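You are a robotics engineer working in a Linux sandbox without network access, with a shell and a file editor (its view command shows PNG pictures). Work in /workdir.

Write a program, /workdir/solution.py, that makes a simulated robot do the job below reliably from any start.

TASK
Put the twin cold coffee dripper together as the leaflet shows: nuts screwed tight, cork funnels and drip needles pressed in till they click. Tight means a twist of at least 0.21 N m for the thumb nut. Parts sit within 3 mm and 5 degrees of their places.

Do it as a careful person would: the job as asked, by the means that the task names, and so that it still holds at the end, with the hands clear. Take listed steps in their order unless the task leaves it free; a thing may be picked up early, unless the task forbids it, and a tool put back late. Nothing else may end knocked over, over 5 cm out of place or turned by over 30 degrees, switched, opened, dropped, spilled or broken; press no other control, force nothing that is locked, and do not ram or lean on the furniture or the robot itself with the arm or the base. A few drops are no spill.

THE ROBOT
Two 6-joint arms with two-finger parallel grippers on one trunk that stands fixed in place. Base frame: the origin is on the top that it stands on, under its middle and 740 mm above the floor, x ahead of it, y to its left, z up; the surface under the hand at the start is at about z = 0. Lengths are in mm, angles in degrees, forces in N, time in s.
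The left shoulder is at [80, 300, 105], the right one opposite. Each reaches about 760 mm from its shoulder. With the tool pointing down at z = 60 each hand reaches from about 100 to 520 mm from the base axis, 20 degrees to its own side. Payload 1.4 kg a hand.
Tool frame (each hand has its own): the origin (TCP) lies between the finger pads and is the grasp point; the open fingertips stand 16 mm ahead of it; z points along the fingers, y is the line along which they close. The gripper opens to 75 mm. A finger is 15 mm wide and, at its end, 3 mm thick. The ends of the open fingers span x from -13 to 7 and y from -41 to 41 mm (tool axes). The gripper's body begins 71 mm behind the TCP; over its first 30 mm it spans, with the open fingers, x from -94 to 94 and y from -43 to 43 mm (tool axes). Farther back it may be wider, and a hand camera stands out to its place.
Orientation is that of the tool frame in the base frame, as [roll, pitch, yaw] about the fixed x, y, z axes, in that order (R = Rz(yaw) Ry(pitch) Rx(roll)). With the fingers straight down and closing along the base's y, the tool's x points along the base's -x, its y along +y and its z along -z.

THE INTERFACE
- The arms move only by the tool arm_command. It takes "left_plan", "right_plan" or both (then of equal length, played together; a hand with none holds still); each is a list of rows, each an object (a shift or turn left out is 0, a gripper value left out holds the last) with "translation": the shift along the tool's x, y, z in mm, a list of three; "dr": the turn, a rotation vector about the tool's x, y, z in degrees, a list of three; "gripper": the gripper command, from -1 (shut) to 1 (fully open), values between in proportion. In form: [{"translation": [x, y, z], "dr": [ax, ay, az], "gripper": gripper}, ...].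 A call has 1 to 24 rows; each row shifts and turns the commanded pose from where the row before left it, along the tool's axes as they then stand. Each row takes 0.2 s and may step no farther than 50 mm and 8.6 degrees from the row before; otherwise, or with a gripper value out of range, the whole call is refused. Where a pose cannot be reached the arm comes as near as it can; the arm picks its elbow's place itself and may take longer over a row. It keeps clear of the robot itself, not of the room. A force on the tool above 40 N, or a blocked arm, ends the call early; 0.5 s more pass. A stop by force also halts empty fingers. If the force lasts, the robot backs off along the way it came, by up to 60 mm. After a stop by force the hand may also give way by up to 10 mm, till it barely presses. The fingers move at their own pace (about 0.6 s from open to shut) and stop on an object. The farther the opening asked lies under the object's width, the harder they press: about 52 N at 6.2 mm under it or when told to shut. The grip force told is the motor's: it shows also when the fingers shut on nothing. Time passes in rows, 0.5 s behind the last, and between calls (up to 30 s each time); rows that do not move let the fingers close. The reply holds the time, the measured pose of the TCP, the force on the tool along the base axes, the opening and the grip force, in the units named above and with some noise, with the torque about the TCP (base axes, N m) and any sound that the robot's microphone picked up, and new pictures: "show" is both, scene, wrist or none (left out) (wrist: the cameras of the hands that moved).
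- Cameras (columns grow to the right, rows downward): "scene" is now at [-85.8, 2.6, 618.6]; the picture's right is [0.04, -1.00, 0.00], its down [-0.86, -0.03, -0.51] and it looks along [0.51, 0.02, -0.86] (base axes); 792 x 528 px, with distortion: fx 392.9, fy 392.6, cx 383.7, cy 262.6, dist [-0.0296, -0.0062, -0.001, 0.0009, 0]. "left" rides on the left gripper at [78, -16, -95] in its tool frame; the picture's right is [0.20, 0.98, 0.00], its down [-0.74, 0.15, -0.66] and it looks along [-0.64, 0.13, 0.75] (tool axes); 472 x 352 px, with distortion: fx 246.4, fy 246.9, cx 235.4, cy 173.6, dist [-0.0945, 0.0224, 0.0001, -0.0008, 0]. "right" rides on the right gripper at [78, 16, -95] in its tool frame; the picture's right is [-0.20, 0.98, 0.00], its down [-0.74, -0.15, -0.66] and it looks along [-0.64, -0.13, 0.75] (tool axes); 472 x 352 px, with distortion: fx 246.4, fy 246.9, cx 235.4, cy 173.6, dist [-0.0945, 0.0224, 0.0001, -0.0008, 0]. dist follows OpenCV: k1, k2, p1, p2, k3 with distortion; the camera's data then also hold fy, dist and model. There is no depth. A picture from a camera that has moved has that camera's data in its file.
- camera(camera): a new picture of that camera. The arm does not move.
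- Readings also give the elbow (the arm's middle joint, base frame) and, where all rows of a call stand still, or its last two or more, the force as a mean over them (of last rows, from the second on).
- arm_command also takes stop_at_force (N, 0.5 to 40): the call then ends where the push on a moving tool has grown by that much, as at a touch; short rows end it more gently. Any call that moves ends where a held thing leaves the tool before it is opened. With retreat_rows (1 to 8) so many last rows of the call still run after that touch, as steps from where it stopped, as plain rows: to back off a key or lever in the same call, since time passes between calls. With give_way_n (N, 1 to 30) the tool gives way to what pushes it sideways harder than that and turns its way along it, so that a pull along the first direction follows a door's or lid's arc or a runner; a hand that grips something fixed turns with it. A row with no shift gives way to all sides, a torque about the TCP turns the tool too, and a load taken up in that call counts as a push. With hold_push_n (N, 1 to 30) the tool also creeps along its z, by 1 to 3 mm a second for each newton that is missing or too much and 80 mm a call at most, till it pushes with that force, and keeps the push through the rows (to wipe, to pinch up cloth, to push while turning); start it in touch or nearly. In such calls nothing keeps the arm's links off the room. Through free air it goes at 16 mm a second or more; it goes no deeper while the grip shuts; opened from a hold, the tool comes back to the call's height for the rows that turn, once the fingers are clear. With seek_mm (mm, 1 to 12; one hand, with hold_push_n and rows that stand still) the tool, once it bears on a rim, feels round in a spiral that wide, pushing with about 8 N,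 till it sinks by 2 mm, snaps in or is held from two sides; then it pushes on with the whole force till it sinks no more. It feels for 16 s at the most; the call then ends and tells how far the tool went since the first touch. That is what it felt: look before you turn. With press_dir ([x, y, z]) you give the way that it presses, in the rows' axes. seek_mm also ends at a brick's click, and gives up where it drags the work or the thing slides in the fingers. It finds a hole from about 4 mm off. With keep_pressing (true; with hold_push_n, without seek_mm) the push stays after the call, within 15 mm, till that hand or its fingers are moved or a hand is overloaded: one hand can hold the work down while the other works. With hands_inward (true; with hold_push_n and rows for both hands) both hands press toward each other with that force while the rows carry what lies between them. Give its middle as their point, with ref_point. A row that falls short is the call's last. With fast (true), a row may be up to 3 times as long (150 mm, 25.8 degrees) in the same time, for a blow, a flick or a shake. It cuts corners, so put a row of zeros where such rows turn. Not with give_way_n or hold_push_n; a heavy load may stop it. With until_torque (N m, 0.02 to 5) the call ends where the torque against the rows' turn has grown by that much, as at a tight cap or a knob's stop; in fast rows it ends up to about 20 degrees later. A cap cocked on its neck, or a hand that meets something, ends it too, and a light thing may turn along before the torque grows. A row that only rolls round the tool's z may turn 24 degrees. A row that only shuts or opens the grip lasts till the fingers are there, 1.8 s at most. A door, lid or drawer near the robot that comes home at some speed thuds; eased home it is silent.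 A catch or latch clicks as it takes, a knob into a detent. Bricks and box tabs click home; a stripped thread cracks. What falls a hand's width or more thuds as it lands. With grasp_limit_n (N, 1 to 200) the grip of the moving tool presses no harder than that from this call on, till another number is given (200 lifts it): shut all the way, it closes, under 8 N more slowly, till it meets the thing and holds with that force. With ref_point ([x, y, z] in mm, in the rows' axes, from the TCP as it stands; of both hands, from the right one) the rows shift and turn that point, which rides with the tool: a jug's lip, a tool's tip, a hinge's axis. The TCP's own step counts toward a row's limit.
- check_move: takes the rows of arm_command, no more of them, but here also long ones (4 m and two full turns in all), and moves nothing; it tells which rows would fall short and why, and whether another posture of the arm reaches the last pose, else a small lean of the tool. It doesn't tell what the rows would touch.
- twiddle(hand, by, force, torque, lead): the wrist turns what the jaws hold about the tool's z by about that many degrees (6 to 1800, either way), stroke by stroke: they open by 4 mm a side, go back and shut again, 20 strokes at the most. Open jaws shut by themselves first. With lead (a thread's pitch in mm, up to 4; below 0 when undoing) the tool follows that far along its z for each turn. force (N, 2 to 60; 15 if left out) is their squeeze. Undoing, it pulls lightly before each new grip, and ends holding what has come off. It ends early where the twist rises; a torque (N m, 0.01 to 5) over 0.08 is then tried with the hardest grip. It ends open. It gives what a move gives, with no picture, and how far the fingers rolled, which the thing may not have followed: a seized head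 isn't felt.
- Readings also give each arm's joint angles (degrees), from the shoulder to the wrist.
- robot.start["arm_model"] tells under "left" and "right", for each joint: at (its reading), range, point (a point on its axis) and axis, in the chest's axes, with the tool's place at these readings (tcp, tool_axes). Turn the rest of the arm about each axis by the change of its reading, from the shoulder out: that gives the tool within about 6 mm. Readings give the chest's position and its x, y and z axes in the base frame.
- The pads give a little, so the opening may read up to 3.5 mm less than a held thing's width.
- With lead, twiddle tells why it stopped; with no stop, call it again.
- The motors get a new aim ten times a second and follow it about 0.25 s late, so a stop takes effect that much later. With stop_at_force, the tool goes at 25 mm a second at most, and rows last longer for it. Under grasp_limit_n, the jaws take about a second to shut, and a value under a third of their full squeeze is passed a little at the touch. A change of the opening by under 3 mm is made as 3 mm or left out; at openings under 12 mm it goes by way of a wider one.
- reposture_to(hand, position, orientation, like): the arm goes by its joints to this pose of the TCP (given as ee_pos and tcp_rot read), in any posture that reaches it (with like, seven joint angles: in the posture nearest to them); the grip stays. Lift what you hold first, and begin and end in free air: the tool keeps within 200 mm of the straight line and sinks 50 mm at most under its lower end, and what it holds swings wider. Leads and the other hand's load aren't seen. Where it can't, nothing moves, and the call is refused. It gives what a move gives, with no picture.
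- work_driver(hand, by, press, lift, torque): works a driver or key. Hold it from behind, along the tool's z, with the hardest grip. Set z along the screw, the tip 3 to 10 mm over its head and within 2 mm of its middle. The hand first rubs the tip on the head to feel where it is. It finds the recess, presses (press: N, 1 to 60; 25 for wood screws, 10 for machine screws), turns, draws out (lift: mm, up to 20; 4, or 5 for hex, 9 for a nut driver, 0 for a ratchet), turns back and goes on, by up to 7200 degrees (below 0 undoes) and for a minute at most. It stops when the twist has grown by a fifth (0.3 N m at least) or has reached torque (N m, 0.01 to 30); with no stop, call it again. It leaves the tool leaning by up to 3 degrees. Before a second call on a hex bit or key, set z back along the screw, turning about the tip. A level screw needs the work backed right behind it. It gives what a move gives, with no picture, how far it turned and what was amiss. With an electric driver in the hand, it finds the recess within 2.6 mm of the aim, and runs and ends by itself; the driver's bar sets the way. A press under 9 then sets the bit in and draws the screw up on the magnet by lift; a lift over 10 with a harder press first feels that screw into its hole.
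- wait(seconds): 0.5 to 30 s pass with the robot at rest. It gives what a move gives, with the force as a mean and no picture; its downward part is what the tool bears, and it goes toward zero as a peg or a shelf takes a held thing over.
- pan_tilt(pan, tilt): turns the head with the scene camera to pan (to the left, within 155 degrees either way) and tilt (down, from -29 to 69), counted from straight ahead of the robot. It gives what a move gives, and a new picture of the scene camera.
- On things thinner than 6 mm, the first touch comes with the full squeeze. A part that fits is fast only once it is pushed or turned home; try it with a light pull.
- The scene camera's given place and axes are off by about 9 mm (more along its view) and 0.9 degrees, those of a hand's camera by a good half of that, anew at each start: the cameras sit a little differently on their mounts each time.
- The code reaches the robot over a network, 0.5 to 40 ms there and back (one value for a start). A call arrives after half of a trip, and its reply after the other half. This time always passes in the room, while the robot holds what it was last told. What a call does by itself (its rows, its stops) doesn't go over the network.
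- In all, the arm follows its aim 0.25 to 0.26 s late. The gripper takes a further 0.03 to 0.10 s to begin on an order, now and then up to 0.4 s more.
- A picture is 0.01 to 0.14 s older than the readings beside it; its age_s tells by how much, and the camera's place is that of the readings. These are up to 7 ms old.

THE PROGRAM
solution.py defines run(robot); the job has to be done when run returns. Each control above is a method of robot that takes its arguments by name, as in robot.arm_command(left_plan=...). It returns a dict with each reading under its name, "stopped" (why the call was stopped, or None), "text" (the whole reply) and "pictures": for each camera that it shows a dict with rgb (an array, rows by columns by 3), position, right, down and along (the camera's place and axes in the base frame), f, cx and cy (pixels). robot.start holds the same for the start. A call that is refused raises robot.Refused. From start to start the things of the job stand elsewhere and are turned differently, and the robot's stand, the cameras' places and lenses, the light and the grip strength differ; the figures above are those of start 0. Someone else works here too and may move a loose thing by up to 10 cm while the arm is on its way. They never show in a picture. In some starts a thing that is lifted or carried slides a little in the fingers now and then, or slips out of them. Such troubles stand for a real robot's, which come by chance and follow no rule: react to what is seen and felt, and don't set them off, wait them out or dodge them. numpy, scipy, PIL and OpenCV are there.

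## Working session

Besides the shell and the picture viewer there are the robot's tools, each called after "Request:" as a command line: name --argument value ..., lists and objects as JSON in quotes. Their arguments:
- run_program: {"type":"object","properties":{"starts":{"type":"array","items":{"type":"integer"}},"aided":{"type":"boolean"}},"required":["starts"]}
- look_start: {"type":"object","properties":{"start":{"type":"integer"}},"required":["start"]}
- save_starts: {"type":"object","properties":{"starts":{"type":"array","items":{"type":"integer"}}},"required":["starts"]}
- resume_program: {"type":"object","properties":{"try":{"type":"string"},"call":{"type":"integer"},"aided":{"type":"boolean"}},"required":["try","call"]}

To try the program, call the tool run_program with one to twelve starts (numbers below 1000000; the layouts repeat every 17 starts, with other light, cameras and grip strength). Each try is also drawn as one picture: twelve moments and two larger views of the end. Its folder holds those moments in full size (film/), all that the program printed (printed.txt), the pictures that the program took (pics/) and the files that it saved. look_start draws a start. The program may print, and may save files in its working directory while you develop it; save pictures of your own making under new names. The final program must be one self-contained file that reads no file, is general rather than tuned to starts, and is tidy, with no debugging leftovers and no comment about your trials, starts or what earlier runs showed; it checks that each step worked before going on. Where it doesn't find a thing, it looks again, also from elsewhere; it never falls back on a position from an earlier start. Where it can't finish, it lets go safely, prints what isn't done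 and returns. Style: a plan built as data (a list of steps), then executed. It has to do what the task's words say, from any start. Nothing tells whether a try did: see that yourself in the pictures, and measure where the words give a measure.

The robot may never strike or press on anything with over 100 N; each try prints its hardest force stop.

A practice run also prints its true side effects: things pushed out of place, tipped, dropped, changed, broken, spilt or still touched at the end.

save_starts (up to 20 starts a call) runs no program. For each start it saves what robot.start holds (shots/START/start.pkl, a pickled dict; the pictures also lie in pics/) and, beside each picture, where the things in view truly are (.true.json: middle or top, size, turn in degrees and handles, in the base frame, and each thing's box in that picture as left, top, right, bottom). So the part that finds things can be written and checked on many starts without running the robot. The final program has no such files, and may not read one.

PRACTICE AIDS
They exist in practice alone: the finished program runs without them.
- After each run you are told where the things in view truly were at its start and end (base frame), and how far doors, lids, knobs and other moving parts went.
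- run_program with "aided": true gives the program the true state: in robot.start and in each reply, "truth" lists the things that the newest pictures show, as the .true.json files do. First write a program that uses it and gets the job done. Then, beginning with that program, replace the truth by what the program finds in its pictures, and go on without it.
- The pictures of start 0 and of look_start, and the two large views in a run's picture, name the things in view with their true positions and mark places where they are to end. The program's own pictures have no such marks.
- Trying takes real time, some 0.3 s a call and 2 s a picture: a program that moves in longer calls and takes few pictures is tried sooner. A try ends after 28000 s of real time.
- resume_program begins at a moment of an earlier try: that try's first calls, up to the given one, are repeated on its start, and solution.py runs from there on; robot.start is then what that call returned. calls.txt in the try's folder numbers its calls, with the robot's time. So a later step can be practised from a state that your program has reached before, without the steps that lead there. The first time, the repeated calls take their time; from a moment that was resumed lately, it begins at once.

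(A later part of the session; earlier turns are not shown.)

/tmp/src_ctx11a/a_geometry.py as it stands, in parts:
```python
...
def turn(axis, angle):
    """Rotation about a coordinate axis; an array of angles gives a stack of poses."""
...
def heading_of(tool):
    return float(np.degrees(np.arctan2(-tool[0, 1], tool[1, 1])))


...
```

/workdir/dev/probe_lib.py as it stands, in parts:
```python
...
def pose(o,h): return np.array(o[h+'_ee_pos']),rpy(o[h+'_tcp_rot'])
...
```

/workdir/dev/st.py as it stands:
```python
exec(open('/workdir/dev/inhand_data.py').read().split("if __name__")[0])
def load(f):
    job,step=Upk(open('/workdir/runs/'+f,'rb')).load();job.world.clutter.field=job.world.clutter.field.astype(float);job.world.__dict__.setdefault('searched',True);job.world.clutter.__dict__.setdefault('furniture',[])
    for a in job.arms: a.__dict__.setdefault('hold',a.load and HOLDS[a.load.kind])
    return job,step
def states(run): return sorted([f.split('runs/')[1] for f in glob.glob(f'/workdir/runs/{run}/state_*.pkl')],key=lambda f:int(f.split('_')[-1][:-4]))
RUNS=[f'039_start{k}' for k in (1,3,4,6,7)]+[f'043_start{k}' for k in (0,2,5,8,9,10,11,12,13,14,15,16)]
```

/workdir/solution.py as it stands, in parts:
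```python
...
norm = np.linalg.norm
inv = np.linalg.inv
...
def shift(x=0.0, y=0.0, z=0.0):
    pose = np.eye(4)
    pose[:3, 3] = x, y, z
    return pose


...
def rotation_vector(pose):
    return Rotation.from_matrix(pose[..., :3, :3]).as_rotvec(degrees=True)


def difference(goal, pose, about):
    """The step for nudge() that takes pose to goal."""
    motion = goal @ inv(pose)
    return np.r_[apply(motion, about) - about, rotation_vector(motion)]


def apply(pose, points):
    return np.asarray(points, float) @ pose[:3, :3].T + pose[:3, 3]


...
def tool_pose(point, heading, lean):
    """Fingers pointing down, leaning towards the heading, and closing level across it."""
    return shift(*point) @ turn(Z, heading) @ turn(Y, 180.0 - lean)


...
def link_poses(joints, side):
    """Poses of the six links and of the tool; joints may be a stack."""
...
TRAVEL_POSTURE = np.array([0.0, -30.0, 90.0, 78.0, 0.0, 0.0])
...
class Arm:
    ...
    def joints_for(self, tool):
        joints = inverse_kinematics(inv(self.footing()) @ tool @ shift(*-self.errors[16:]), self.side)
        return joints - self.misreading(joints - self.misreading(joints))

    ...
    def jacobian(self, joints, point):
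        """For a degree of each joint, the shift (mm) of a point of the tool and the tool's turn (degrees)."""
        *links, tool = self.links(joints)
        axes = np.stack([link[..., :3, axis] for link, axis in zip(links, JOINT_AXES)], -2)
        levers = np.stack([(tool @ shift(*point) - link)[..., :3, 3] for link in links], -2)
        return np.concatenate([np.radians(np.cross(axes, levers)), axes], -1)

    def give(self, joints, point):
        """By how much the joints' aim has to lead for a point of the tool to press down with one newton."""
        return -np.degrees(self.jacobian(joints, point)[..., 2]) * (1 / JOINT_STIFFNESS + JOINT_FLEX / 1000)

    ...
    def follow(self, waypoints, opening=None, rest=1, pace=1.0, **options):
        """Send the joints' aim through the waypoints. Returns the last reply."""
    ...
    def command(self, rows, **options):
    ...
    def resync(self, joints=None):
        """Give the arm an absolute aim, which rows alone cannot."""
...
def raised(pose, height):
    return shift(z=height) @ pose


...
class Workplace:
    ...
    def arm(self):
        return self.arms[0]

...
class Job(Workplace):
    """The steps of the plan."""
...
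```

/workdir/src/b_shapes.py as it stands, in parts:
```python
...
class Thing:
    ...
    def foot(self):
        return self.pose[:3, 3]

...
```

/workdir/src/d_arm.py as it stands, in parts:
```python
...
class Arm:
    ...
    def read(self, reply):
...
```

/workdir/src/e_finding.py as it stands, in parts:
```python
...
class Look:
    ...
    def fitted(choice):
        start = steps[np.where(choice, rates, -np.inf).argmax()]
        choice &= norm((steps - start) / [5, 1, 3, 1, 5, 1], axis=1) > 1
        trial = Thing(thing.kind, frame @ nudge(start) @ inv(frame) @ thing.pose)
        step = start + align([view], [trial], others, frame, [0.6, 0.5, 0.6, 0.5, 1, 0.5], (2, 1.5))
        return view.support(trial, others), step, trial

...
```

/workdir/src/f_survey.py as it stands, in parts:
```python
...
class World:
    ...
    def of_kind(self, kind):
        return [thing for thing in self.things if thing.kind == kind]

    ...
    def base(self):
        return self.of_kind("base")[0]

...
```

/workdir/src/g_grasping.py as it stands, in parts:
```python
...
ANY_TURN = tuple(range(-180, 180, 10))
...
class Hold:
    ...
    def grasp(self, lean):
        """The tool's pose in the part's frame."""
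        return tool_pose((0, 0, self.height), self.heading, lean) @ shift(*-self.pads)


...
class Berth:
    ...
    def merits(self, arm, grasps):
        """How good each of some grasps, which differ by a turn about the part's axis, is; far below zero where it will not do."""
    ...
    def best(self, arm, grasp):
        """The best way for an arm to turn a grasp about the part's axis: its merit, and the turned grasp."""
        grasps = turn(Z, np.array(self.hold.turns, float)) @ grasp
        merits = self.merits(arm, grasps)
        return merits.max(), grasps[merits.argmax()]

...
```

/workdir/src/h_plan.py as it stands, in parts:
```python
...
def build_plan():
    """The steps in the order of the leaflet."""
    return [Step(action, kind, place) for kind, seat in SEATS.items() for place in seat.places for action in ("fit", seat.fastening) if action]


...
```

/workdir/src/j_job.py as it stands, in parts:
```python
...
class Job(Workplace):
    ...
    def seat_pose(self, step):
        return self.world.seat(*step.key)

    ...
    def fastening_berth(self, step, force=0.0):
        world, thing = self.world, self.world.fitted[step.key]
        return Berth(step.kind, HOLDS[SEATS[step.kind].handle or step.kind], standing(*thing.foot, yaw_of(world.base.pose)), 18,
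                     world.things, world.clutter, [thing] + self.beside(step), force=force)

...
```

Request:
run_program --starts '[0]' --aided true

```text
start 0: the program ran to its end; ended at 55 s after 41 calls; force stops 0; side effects: none; picture: runs/048_start0/film.png
truly, at the start (base frame, mm): dripper shelf middle [245.0, -30.0, 17.0], turned -90.0 degrees; dripper leg middle [490.0, 20.0, 76.0], turned -90.0 degrees; coffee flask middle [113.0, -52.0, 36.0], turned -65.0 degrees; grounds cup middle [398.0, 277.0, 34.0], turned -13.0 degrees; mesh filter middle [231.0, 335.0, 30.0], turned 12.0 degrees; water tank middle [506.0, 275.0, 48.0], turned -175.0 degrees; tank lid middle [464.0, 172.0, 8.0], turned 104.0 degrees; dripper leg middle [490.0, -80.0, 76.0], turned -90.0 degrees; coffee flask middle [235.0, -333.0, 36.0], turned -85.0 degrees; grounds cup middle [339.0, -254.0, 34.0], turned -24.0 degrees; mesh filter middle [132.0, -232.0, 30.0], turned -8.0 degrees; water tank middle [653.0, -326.0, 48.0], turned -99.0 degrees; tank lid middle [477.0, -155.0, 8.0], turned -170.0 degrees; cork funnel middle [106.0, 101.0, 8.0], turned 166.0 degrees; thumb nut middle [200.0, 244.0, 8.0], turned -12.0 degrees; drip needle middle [230.0, -217.0, 52.0], turned 90.0 degrees
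truly, at the end (base frame, mm): dripper shelf middle [247.0, -34.0, 17.0], turned -91.0 degrees; coffee flask middle [113.0, -52.0, 36.0], turned -65.0 degrees; grounds cup middle [398.0, 277.0, 34.0], turned -13.0 degrees; mesh filter middle [231.0, 335.0, 30.0], turned 12.0 degrees; water tank middle [506.0, 275.0, 48.0], turned -175.0 degrees; tank lid middle [464.0, 172.0, 8.0], turned 104.0 degrees; dripper leg middle [490.0, -80.0, 76.0], turned -90.0 degrees; coffee flask middle [235.0, -333.0, 36.0], turned -85.0 degrees; grounds cup middle [339.0, -254.0, 34.0], turned -24.0 degrees; mesh filter middle [132.0, -232.0, 30.0], turned -8.0 degrees; water tank middle [653.0, -326.0, 48.0], turned -99.0 degrees; tank lid middle [477.0, -155.0, 8.0], turned -170.0 degrees; cork funnel middle [106.0, 101.0, 8.0], turned 166.0 degrees; thumb nut middle [200.0, 244.0, 8.0], turned -12.0 degrees; drip needle middle [230.0, -217.0, 52.0], turned 90.0 degrees; cork funnel middle [471.0, -270.0, 8.0], turned 28.0 degrees
plain give [ 0.   6.7  5.7 21.5  0.3  0. ]
6 (43, np.float64(8.1), array([-0.1,  1.6,  1.4,  5.1,  0.2, -0.3])) [-0.7, 1.6, 5.6]
7 (52, np.float64(9.8), array([-0.1,  1.9,  1.6,  6.2,  0.2, -0.2])) [0.0, -0.8, 7.8]
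8 (61, np.float64(11.4), array([-0.1,  2.2,  2. ,  7.1,  0.3, -0.3])) [0.2, -0.2, 7.5]
9 (69, np.float64(13.1), array([-0.2,  2.6,  2.2,  8.3,  0.3, -0.2])) [0.2, -1.1, 8.4]
10 (77, np.float64(14.4), array([-0.1,  2.9,  2.6,  8.9,  0.5, -0.1])) [0.7, 0.3, 8.6]
11 (84, np.float64(15.8), array([-0.1,  3.3,  2.9,  9.5,  0.5, -0.2])) [-0.4, 0.4, 9.7]
TROUBLE the left arm was stopped in row 2 (left hand): the arm was blocked (hand on something outside); the commanded pose is now the measured one moved [-1.8  3.4 -5.1  0.8  0.9  0.6] [-0.2, 1.0, -0.5]
9 give [ 0.   6.7  5.7 21.6  0.4  0. ]
pre (70, np.float64(13.3), array([-0.1,  2.7,  2.2,  8.4,  0.3, -0.3])) [1.8, -1.2, 13.1]
19 [-2.0, 2.3, 12.3] 28.1 clock: 28.1 []
TROUBLE the left arm was stopped in row 3 (left hand): the arm was blocked (hand on something outside); the commanded pose is now the measured one moved [ 6.  -4.3 -4.2  0.5  0.5  0.4] [-0.4, 0.4, 0.1]
12 give [ 0.   6.8  5.7 21.7  0.4  0. ]
pre (90, np.float64(16.9), array([ 0. ,  3.7,  3.2, 10. ,  0.7, -0.3])) [0.6, -0.7, 10.4]
TROUBLE the left arm was stopped in row 3 (left hand): the arm was blocked (hand on something outside); the commanded pose is now the measured one moved [ 1.8 -0.  -7.   1.1  1.   0.7] [-0.1, 0.6, -0.5]
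fast give [ 0.   6.7  5.7 21.7  0.4 -0. ]
6 (41, np.float64(7.9), array([-0.1,  1.7,  1.1,  5.2,  0.3, -0.3])) [-0.1, -0.8, 6.1]
9 (67, np.float64(12.9), array([ 0. ,  2.7,  1.9,  8.3,  0.5, -0.4])) [-0.5, 0.4, 7.8]
TROUBLE the left arm was stopped in row 1 (left hand): the arm was blocked (hand on something outside); the commanded pose is now the measured one moved [-0.9  2.6 -5.1  0.5  0.2  0.2] [-0.1, -0.8, 0.6]
```

```bash
cd /workdir; cat > dev/exp_block.py <<'E'
def run(robot):
    job=Job(robot);arm=job.arms[0];arm.resync()
    pads=np.array([0,0,15.]);first=True
    for lean,head,y in ((50,-45,-30),(12,-45,-30),(50,-20,100),(25,-20,100),(62,-30,60)):
      for mode in ('plain',6):
        def go(tool): arm.follow([arm.joints_for(tool)],opening=0,rest=2)
        tool=tool_pose((370+(y==60)*45,y,24),head,lean)@shift(*-pads)
        if first: arm.follow([np.r_[arm.aim[0],TRAVEL_POSTURE[1:]],np.r_[-40,TRAVEL_POSTURE[1:]]],opening=0);first=False
        go(raised(tool,120));go(raised(tool,30));go(raised(tool,-6))
        start=arm.joints;give=arm.give(start,pads)
        P=lambda j:link_poses(j,arm.side)[-1]
        def lag(): d=difference(P(arm.aim),P(arm.joints),P(arm.joints)[:3,3]);return f"{norm(d[:3]):.0f}mm {norm(d[3:]):.1f}deg {(arm.aim-arm.joints)[1:4].round(1)}"
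        last=None;F=[]
        try:
            if mode=='plain':
                for f in np.arange(6,34,0.5):
                    arm.follow([start+f*give],rest=1);last=f,lag(),arm.reply['left_contact_force']
            else:
                arm.follow([start + share * mode * give for share in (0.5, 0.5, 1)], rest=0);last=lag()
                way, spin = (give @ arm.jacobian(start, pads)).reshape(2, 3) @ link_poses(arm.aim, arm.side)[-1][:3, :3]
                for force in (14,16,18,19,19,19,22,22,22,26,26,26):
                    r=arm.command([{"dr": (0.4 * spin).tolist()}] * 2, hold_push_n=force, press_dir=(way / norm(way)).tolist());F.append(r['left_contact_force'][2])
                    if len(F)==1 and lean==12: print(r['text'][-700:])
            print('never',end=' ')
        except Trouble as e: pass
        print(lean,y,mode,f"{norm(give@arm.jacobian(start,np.zeros(3))[:,:3]):.1f}mm/N",last,F)
        arm.resync(start);go(raised(tool,40))
E
(cat src/[a-j]_*; echo "def DEV(*a): pass"; cat dev/exp_block.py) > solution.py
```

```text
(no output)
```

Request:
run_program --starts '[0]' --aided true

```text
start 0: the program did not end by itself; ended at 42 s after 37 calls; force stops 0; side effects: none; picture: runs/049_start0/film.png
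truly, at the start (base frame, mm): dripper shelf middle [245.0, -30.0, 17.0], turned -90.0 degrees; dripper leg middle [490.0, 20.0, 76.0], turned -90.0 degrees; coffee flask middle [113.0, -52.0, 36.0], turned -65.0 degrees; grounds cup middle [398.0, 277.0, 34.0], turned -13.0 degrees; mesh filter middle [231.0, 335.0, 30.0], turned 12.0 degrees; water tank middle [506.0, 275.0, 48.0], turned -175.0 degrees; tank lid middle [464.0, 172.0, 8.0], turned 104.0 degrees; dripper leg middle [490.0, -80.0, 76.0], turned -90.0 degrees; coffee flask middle [235.0, -333.0, 36.0], turned -85.0 degrees; grounds cup middle [339.0, -254.0, 34.0], turned -24.0 degrees; mesh filter middle [132.0, -232.0, 30.0], turned -8.0 degrees; water tank middle [653.0, -326.0, 48.0], turned -99.0 degrees; tank lid middle [477.0, -155.0, 8.0], turned -170.0 degrees; cork funnel middle [106.0, 101.0, 8.0], turned 166.0 degrees; thumb nut middle [200.0, 244.0, 8.0], turned -12.0 degrees; drip needle middle [230.0, -217.0, 52.0], turned 90.0 degrees
truly, at the end (base frame, mm): dripper shelf middle [245.0, -30.0, 17.0], turned -90.0 degrees; coffee flask middle [113.0, -52.0, 36.0], turned -65.0 degrees; grounds cup middle [398.0, 277.0, 34.0], turned -13.0 degrees; mesh filter middle [231.0, 335.0, 30.0], turned 12.0 degrees; water tank middle [506.0, 275.0, 48.0], turned -175.0 degrees; tank lid middle [464.0, 172.0, 8.0], turned 104.0 degrees; dripper leg middle [490.0, -80.0, 76.0], turned -90.0 degrees; coffee flask middle [235.0, -333.0, 36.0], turned -85.0 degrees; grounds cup middle [339.0, -254.0, 34.0], turned -24.0 degrees; mesh filter middle [132.0, -232.0, 30.0], turned -8.0 degrees; water tank middle [653.0, -326.0, 48.0], turned -99.0 degrees; tank lid middle [477.0, -155.0,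 8.0], turned -170.0 degrees; cork funnel middle [106.0, 101.0, 8.0], turned 166.0 degrees; thumb nut middle [200.0, 244.0, 8.0], turned -12.0 degrees; drip needle middle [230.0, -217.0, 52.0], turned 90.0 degrees; cork funnel middle [471.0, -270.0, 8.0], turned 28.0 degrees
50 -30 plain 9.1mm/N (np.float64(11.0), '83mm 16.0deg [ 3.2  2.6 10.2]', [0.0, 1.1, 9.2]) []
never 50 -30 6 9.1mm/N 41mm 7.8deg [1.8 1.2 4.8] [6.1, 8.1, 9.8, 15.1, 16.0, 17.1, 19.8, 21.8, 23.0, 24.4, 26.7, 28.9]
```

```bash
cd /workdir; cat runs/049_start0/printed.txt | tail -3 | cut -c1-300; cat > dev/exp_block.py <<'E'
def run(robot):
    job=Job(robot);arm=job.arms[0];arm.resync()
    pads=np.array([0,0,15.]);first=True
    for lean,head,y in ((50,-45,-30),(50,-20,100)):
      for pre,rows,gain in ((40,3,.7),(65,2,1.),(75,2,1.),(55,2,1.)):
        def go(tool): arm.follow([arm.joints_for(tool)],opening=0,rest=2)
        tool=tool_pose((370,y,24),head,lean)@shift(*-pads)
        if first: arm.follow([np.r_[arm.aim[0],TRAVEL_POSTURE[1:]],np.r_[-40,TRAVEL_POSTURE[1:]]],opening=0);first=False
        go(raised(tool,120));go(raised(tool,30));go(raised(tool,-6))
        start=arm.joints;give=arm.give(start,pads);F=[];c=norm(give@arm.jacobian(start,np.zeros(3))[:,:3])
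        try:
                arm.follow([start + share * pre/c * give for share in (0.5, 0.5, 1)], rest=0);F.append(arm.reply['left_contact_force'][2])
                way, spin = (give @ arm.jacobian(start, pads)).reshape(2, 3) @ link_poses(arm.aim, arm.side)[-1][:3, :3]
                for force in (19,19,19,19,22,22,22,26,26):
                    r=arm.command([{"dr": (gain * spin).tolist()}] * rows, hold_push_n=force, press_dir=(way / norm(way)).tolist());F.append(r['left_contact_force'][2])
                print('never',end=' ')
        except Trouble as e: print(str(e)[:60],end=' ')
        print(y,pre,rows,f"{c:.1f}mm/N",F,arm.reply['left_contact_force'],difference(arm.tool(),arm.tool(start),arm.tool(start)[:3,3]).round(1))
        arm.resync(start);go(raised(tool,40))
E
(cat src/[a-j]_*; echo "def DEV(*a): pass"; cat dev/exp_block.py) > solution.py
```

```text
50 -30 plain 9.1mm/N (np.float64(11.0), '83mm 16.0deg [ 3.2  2.6 10.2]', [0.0, 1.1, 9.2]) []
never 50 -30 6 9.1mm/N 41mm 7.8deg [1.8 1.2 4.8] [6.1, 8.1, 9.8, 15.1, 16.0, 17.1, 19.8, 21.8, 23.0, 24.4, 26.7, 28.9]
```

Request:
run_program --starts '[0]' --aided true

```text
start 0: the program ran to its end; ended at 105 s after 89 calls; force stops 0; side effects: none; picture: runs/050_start0/film.png
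truly, at the start (base frame, mm): dripper shelf middle [245.0, -30.0, 17.0], turned -90.0 degrees; dripper leg middle [490.0, 20.0, 76.0], turned -90.0 degrees; coffee flask middle [113.0, -52.0, 36.0], turned -65.0 degrees; grounds cup middle [398.0, 277.0, 34.0], turned -13.0 degrees; mesh filter middle [231.0, 335.0, 30.0], turned 12.0 degrees; water tank middle [506.0, 275.0, 48.0], turned -175.0 degrees; tank lid middle [464.0, 172.0, 8.0], turned 104.0 degrees; dripper leg middle [490.0, -80.0, 76.0], turned -90.0 degrees; coffee flask middle [235.0, -333.0, 36.0], turned -85.0 degrees; grounds cup middle [339.0, -254.0, 34.0], turned -24.0 degrees; mesh filter middle [132.0, -232.0, 30.0], turned -8.0 degrees; water tank middle [653.0, -326.0, 48.0], turned -99.0 degrees; tank lid middle [477.0, -155.0, 8.0], turned -170.0 degrees; cork funnel middle [106.0, 101.0, 8.0], turned 166.0 degrees; thumb nut middle [200.0, 244.0, 8.0], turned -12.0 degrees; drip needle middle [230.0, -217.0, 52.0], turned 90.0 degrees
truly, at the end (base frame, mm): dripper shelf middle [245.0, -30.0, 17.0], turned -90.0 degrees; dripper leg middle [490.0, 20.0, 76.0], turned -90.0 degrees; coffee flask middle [113.0, -52.0, 36.0], turned -65.0 degrees; grounds cup middle [398.0, 277.0, 34.0], turned -13.0 degrees; mesh filter middle [231.0, 335.0, 30.0], turned 12.0 degrees; water tank middle [506.0, 275.0, 48.0], turned -175.0 degrees; tank lid middle [464.0, 172.0, 8.0], turned 104.0 degrees; dripper leg middle [490.0, -80.0, 76.0], turned -90.0 degrees; coffee flask middle [235.0, -333.0, 36.0], turned -85.0 degrees; grounds cup middle [339.0, -254.0, 34.0], turned -24.0 degrees; mesh filter middle [132.0, -232.0, 30.0], turned -8.0 degrees; water tank middle [653.0, -326.0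, 48.0], turned -99.0 degrees; tank lid middle [477.0, -155.0, 8.0], turned -170.0 degrees; cork funnel middle [106.0, 101.0, 8.0], turned 166.0 degrees; thumb nut middle [200.0, 244.0, 8.0], turned -12.0 degrees; drip needle middle [230.0, -217.0, 52.0], turned 90.0 degrees
the left arm was stopped in row 3 (left hand): the arm was b -30 40 3 9.2mm/N [2.9, 6.3, 7.8, 10.3] [-0.5, -0.4, 0.1] [ 2.4 -0.4 -6.2  0.8  0.9  0.6]
the left arm was stopped in row 2 (left hand): the arm was b -30 65 2 9.2mm/N [6.4, 7.5, 9.8] [0.0, 0.6, -0.2] [ 2.5 -2.  -6.4  2.5  2.3  0.6]
the left arm was stopped in row 2 (left hand): the arm was b -30 75 2 9.2mm/N [8.5, 9.5, 11.2] [0.2, 0.1, 0.7] [ 8.2 -7.7 -3.5  1.7  1.4  0.5]
the left arm was stopped in row 2 (left hand): the arm was b -30 55 2 9.2mm/N [4.7, 7.9, 8.3, 9.3] [0.0, -0.3, -1.1] [ 2.9 -3.  -5.6  3.   2.8  0.3]
the left arm was stopped in row 3 (left hand): the arm was b 100 40 3 8.1mm/N [4.9, 6.5, 8.4, 11.3, 13.3] [0.2, -0.5, 1.2] [ 8.1  5.2 -3.8  1.1 -1.8  1.8]
the left arm was stopped in row 2 (left hand): the arm was b 100 65 2 8.1mm/N [6.9, 8.8, 9.0, 10.1, 14.0, 15.7] [-0.6, 0.5, 1.9] [ -2.   -7.3 -19.9   3.2   5.7  -1. ]
the left arm was stopped in row 2 (left hand): the arm was b 100 75 2 8.0mm/N [8.4, 9.9, 12.2, 13.6, 15.5] [-1.4, 0.2, 0.5] [13.6  3.5 -3.1  3.9  1.3  1.8]
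never 100 55 2 8.1mm/N [5.2, 7.9, 6.5, 8.1, 10.9, 15.7, 16.7, 19.5, 21.8, 26.4] [-5.6, 2.6, 26.4] [-13.8   3.  -26.8   7.2  10.2  -2. ]
```

```bash
cd /workdir; cat > dev/exp_block.py <<'E'
def run(robot):
    job=Job(robot);arm=job.arms[0];arm.resync()
    pads=np.array([0,0,15.]);first=True
    for lean,head,y in ((50,-45,-30),):
      for pre,rows,gain,tw in ((70,2,.5,0),(70,2,.25,0),(70,2,0,0),(70,2,1,2),(70,3,.6,1.5),(70,2,.7,0)):
        def go(tool): arm.follow([arm.joints_for(tool)],opening=0,rest=2)
        tool=tool_pose((370,y,24),head,lean)@shift(*-pads)
        if first: arm.follow([np.r_[arm.aim[0],TRAVEL_POSTURE[1:]],np.r_[-40,TRAVEL_POSTURE[1:]]],opening=0);first=False
        go(raised(tool,120));go(raised(tool,30));go(raised(tool,-10))
        start=arm.joints;give=arm.give(start,pads);F=[];c=norm(give@arm.jacobian(start,np.zeros(3))[:,:3])
        P=lambda j:link_poses(j,arm.side)[-1]
        try:
                arm.follow([start + share * pre/c * give for share in (0.5, 0.5, 1)], rest=0)
                way, spin = (give @ arm.jacobian(start, pads)).reshape(2, 3) @ P(arm.aim)[:3, :3]
                dj=np.linalg.solve(arm.jacobian(start,pads).T,[0,0,0,0,0,1.]);st=inv(P(arm.aim))@P(arm.aim+dj)
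                for k,force in enumerate((19,19,19,19,22,22,22)):
                    s=tw*(1 if k%4 in(0,3) else -1)
                    r=arm.command([{"dr": (gain * spin+s*rotation_vector(st)).tolist(),"translation":(s*st[:3,3]).tolist()}] * rows, hold_push_n=force, press_dir=(way / norm(way)).tolist())
                    d=difference(arm.tool(),arm.tool(start),apply(arm.tool(start),pads));f=r['left_contact_force']
                    F.append(f"{f[2]:.0f}/{(f[0]-f[1])*.707:.0f}N r{(d[3]+d[4])*.707:.0f},{d[5]:.0f}")
                print('never',end=' ')
        except Trouble as e: print('BLOCKED',end=' ')
        print(rows,gain,tw,' | '.join(F),difference(arm.tool(),arm.tool(start),apply(arm.tool(start),pads)).round(1))
        arm.resync(start);go(raised(tool,40))
E
(cat src/[a-j]_*; echo "def DEV(*a): pass"; cat dev/exp_block.py) > solution.py
```

```text
(no output)
```

Request:
run_program --starts '[0]'

```text
start 0: the program ran to its end; ended at 80 s after 69 calls; force stops 0; side effects: none; picture: runs/051_start0/film.png
truly, at the start (base frame, mm): dripper shelf middle [245.0, -30.0, 17.0], turned -90.0 degrees; dripper leg middle [490.0, 20.0, 76.0], turned -90.0 degrees; coffee flask middle [113.0, -52.0, 36.0], turned -65.0 degrees; grounds cup middle [398.0, 277.0, 34.0], turned -13.0 degrees; mesh filter middle [231.0, 335.0, 30.0], turned 12.0 degrees; water tank middle [506.0, 275.0, 48.0], turned -175.0 degrees; tank lid middle [464.0, 172.0, 8.0], turned 104.0 degrees; dripper leg middle [490.0, -80.0, 76.0], turned -90.0 degrees; coffee flask middle [235.0, -333.0, 36.0], turned -85.0 degrees; grounds cup middle [339.0, -254.0, 34.0], turned -24.0 degrees; mesh filter middle [132.0, -232.0, 30.0], turned -8.0 degrees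; water tank middle [653.0, -326.0, 48.0], turned -99.0 degrees; tank lid middle [477.0, -155.0, 8.0], turned -170.0 degrees; cork funnel middle [106.0, 101.0, 8.0], turned 166.0 degrees; thumb nut middle [200.0, 244.0, 8.0], turned -12.0 degrees; drip needle middle [230.0, -217.0, 52.0], turned 90.0 degrees
truly, at the end (base frame, mm): dripper shelf middle [238.0, -22.0, 17.0], turned -93.0 degrees; coffee flask middle [113.0, -52.0, 36.0], turned -65.0 degrees; grounds cup middle [398.0, 277.0, 34.0], turned -13.0 degrees; mesh filter middle [231.0, 335.0, 30.0], turned 12.0 degrees; water tank middle [506.0, 275.0, 48.0], turned -175.0 degrees; tank lid middle [464.0, 172.0, 8.0], turned 104.0 degrees; dripper leg middle [490.0, -80.0, 76.0], turned -90.0 degrees; coffee flask middle [235.0, -333.0, 36.0], turned -85.0 degrees; grounds cup middle [339.0, -254.0, 34.0], turned -24.0 degrees; mesh filter middle [132.0, -232.0, 30.0], turned -8.0 degrees; water tank middle [653.0, -326.0, 48.0], turned -99.0 degrees; tank lid middle [477.0, -155.0, 8.0], turned -170.0 degrees; cork funnel middle [106.0, 101.0, 8.0], turned 166.0 degrees; thumb nut middle [200.0, 244.0, 8.0], turned -12.0 degrees; drip needle middle [230.0, -217.0, 52.0], turned 90.0 degrees; cork funnel middle [471.0, -270.0, 8.0], turned 28.0 degrees
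never 2 0.5 0 12/1N r2,0 | 13/-0N r2,0 | 15/-2N r2,0 | 16/-3N r2,0 | 18/-3N r2,0 | 19/-5N r2,-0 | 21/-3N r3,0 [ -1.2   6.  -10.    2.3   1.3   0. ]
never 2 0.25 0 16/5N r2,0 | 15/4N r2,-0 | 19/4N r2,-0 | 20/4N r2,-0 | 22/5N r2,-0 | 22/4N r2,0 | 23/4N r2,-0 [-5.1  8.4 -9.   2.   1.3 -0.1]
never 2 0 0 16/5N r1,-0 | 19/4N r0,-0 | 21/3N r-0,-0 | 23/3N r-0,-0 | 24/3N r-1,-0 | 26/1N r-1,-0 | 28/1N r-1,-0 [-5.4  6.9 -1.  -0.9 -0.7 -0.2]
BLOCKED 2 1 2 9/-3N r3,4 | 10/-2N r4,0 [ 3.2 -8.6 -0.7  1.3  1.7 -3.4]
BLOCKED 3 0.6 1.5 11/-2N r2,4 | 12/-2N r2,0 [-1.2 -8.  -0.  -1.1  1.3 -4. ]
BLOCKED 2 0.7 0 9/-4N r2,0 | 12/-2N r2,0 | 12/-0N r2,0 [ 8.8 -7.1 -0.9  0.2 -0.   0.5]
```

```bash
cd /workdir; export OMP_NUM_THREADS=1 OPENBLAS_NUM_THREADS=1; cat > /tmp/t4.py <<'E'
exec(open('/workdir/dev/st.py').read())
for run in ('043_start0','039_start1','039_start3','039_start4','039_start6','039_start7','043_start10'):
    job,_=load(states(run)[0]);w=job.world
    for step in build_plan():
        if step.action=='fit':
            th=next(t for t in w.of_kind(step.kind) if t not in w.fitted.values());th.pose=job.seat_pose(step);w.fitted[step.key]=th
        if step.action=='press':
            out=[]
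            for a in job.arms:
              for force in (22,18):
                b=job.fastening_berth(step,force);best=[]
                for lean in b.hold.leans+((42,38) if step.kind=='needle' else ()):
                    g=turn(Z,np.array(ANY_TURN,float))@b.hold.grasp(lean);m=b.merits(a,g)
                    for k in np.flatnonzero(m>5):
                        j=a.joints_for(b.pose@g[k]);best.append((round(norm(a.give(j,b.hold.pads)@a.jacobian(j,np.zeros(3))[:,:3]),1),lean,round(heading_of(b.pose@g[k])),round(m[k])))
                out.append(f"{a.name[0]}{force} {' '.join(map(str,min(best))) if best else '-'}")
            print(run[4:],round(w.base.foot[1]),step.kind,step.place,' | '.join(out))
E
python3 /tmp/t4.py
```

```text
start0 -27 cork 50.0 r22 3.5 16 -11 21 | r18 3.5 16 -11 21 | l22 3.1 10 -41 21 | l18 3.1 10 -41 21
start0 -27 cork -50.0 r22 2.5 4 -1 24 | r18 2.5 4 -1 24 | l22 4.7 22 -81 22 | l18 4.7 22 -81 22
start0 -27 needle 50.0 r22 5.7 66 -11 22 | r18 5.7 66 -11 24 | l22 5.6 62 -91 24 | l18 5.6 62 -91 26
start0 -27 needle -50.0 r22 4.9 54 -11 21 | r18 4.7 58 89 20 | l22 6.8 66 -1 26 | l18 6.8 66 -1 26
start1 66 cork 50.0 l22 2.6 10 -110 19 | l18 2.6 10 -110 19 | r22 5.5 28 20 25 | r18 5.5 28 20 25
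start1 66 cork -50.0 l22 3.3 16 -100 19 | l18 3.3 16 -100 19 | r22 3.1 10 40 26 | r18 3.1 10 40 26
start1 66 needle 50.0 l22 4.9 62 -80 21 | l18 4.9 58 20 21 | r22 7.4 66 10 26 | r18 7.4 66 10 26
start1 66 needle -50.0 l22 5.6 62 10 22 | l18 5.6 62 10 25 | r22 5.5 54 0 21 | r18 5.5 54 0 23
start3 273 cork 50.0 l22 1.8 4 -10 27 | l18 1.8 4 -10 27 | r22 - | r18 -
start3 273 cork -50.0 l22 1.9 4 -50 26 | l18 1.9 4 -50 26 | r22 - | r18 -
start3 273 needle 50.0 l22 4.2 58 50 22 | l18 4.1 54 50 21 | r22 - | r18 -
start3 273 needle -50.0 l22 4.3 54 30 20 | l18 4.2 54 -60 22 | r22 - | r18 -
start4 -72 cork 50.0 r22 2.9 10 0 25 | r18 2.9 10 0 25 | l22 3.7 16 -80 21 | l18 3.7 16 -80 21
start4 -72 cork -50.0 r22 2.3 4 -10 26 | r18 2.3 4 -10 26 | l22 6.0 28 -40 21 | l18 6.0 28 -40 21
start4 -72 needle 50.0 r22 5.2 58 -10 20 | r18 5.2 58 -10 22 | l22 5.9 66 -100 23 | l18 5.9 66 -100 26
start4 -72 needle -50.0 r22 4.7 58 -20 22 | r18 4.6 58 80 21 | l22 7.8 66 -10 21 | l18 7.8 66 -10 21
start6 -232 cork 50.0 r22 2.0 4 20 25 | r18 2.0 4 20 25 | l22 - | l18 -
start6 -232 cork -50.0 r22 1.9 4 -30 26 | r18 1.9 4 -30 26 | l22 - | l18 -
start6 -232 needle 50.0 r22 4.4 58 70 21 | r18 4.3 54 70 20 | l22 10.0 66 -30 28 | l18 10.0 66 -30 28
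start6 -232 needle -50.0 r22 4.3 58 50 21 | r18 4.1 54 50 20 | l22 - | l18 -
start7 174 cork 50.0 l22 2.0 4 -50 24 | l18 2.0 4 -50 24 | r22 - | r18 -
start7 174 cork -50.0 l22 2.3 4 -60 26 | l18 2.3 4 -60 26 | r22 5.8 28 80 22 | r18 5.8 28 80 22
start7 174 needle 50.0 l22 4.5 58 -60 23 | l18 4.3 54 -60 22 | r22 12.0 66 60 24 | r18 12.0 66 60 24
start7 174 needle -50.0 l22 4.6 58 20 20 | l18 4.5 54 -80 18 | r22 7.7 66 10 27 | r18 7.7 66 10 27
start10 14 cork 50.0 l22 2.5 4 -70 26 | l18 2.5 4 -70 26 | r22 4.2 22 0 21 | r18 4.2 22 0 21
start10 14 cork -50.0 l22 3.4 16 -110 21 | l18 3.4 16 -110 21 | r22 2.9 10 -30 21 | r18 2.9 10 -30 21
start10 14 needle 50.0 l22 4.7 58 -90 21 | l18 4.7 42 -70 21 | r22 6.5 66 0 26 | r18 6.5 66 0 26
start10 14 needle -50.0 l22 5.6 66 10 22 | l18 5.6 66 10 23 | r22 5.1 58 -10 20 | r18 5.1 54 90 22
```

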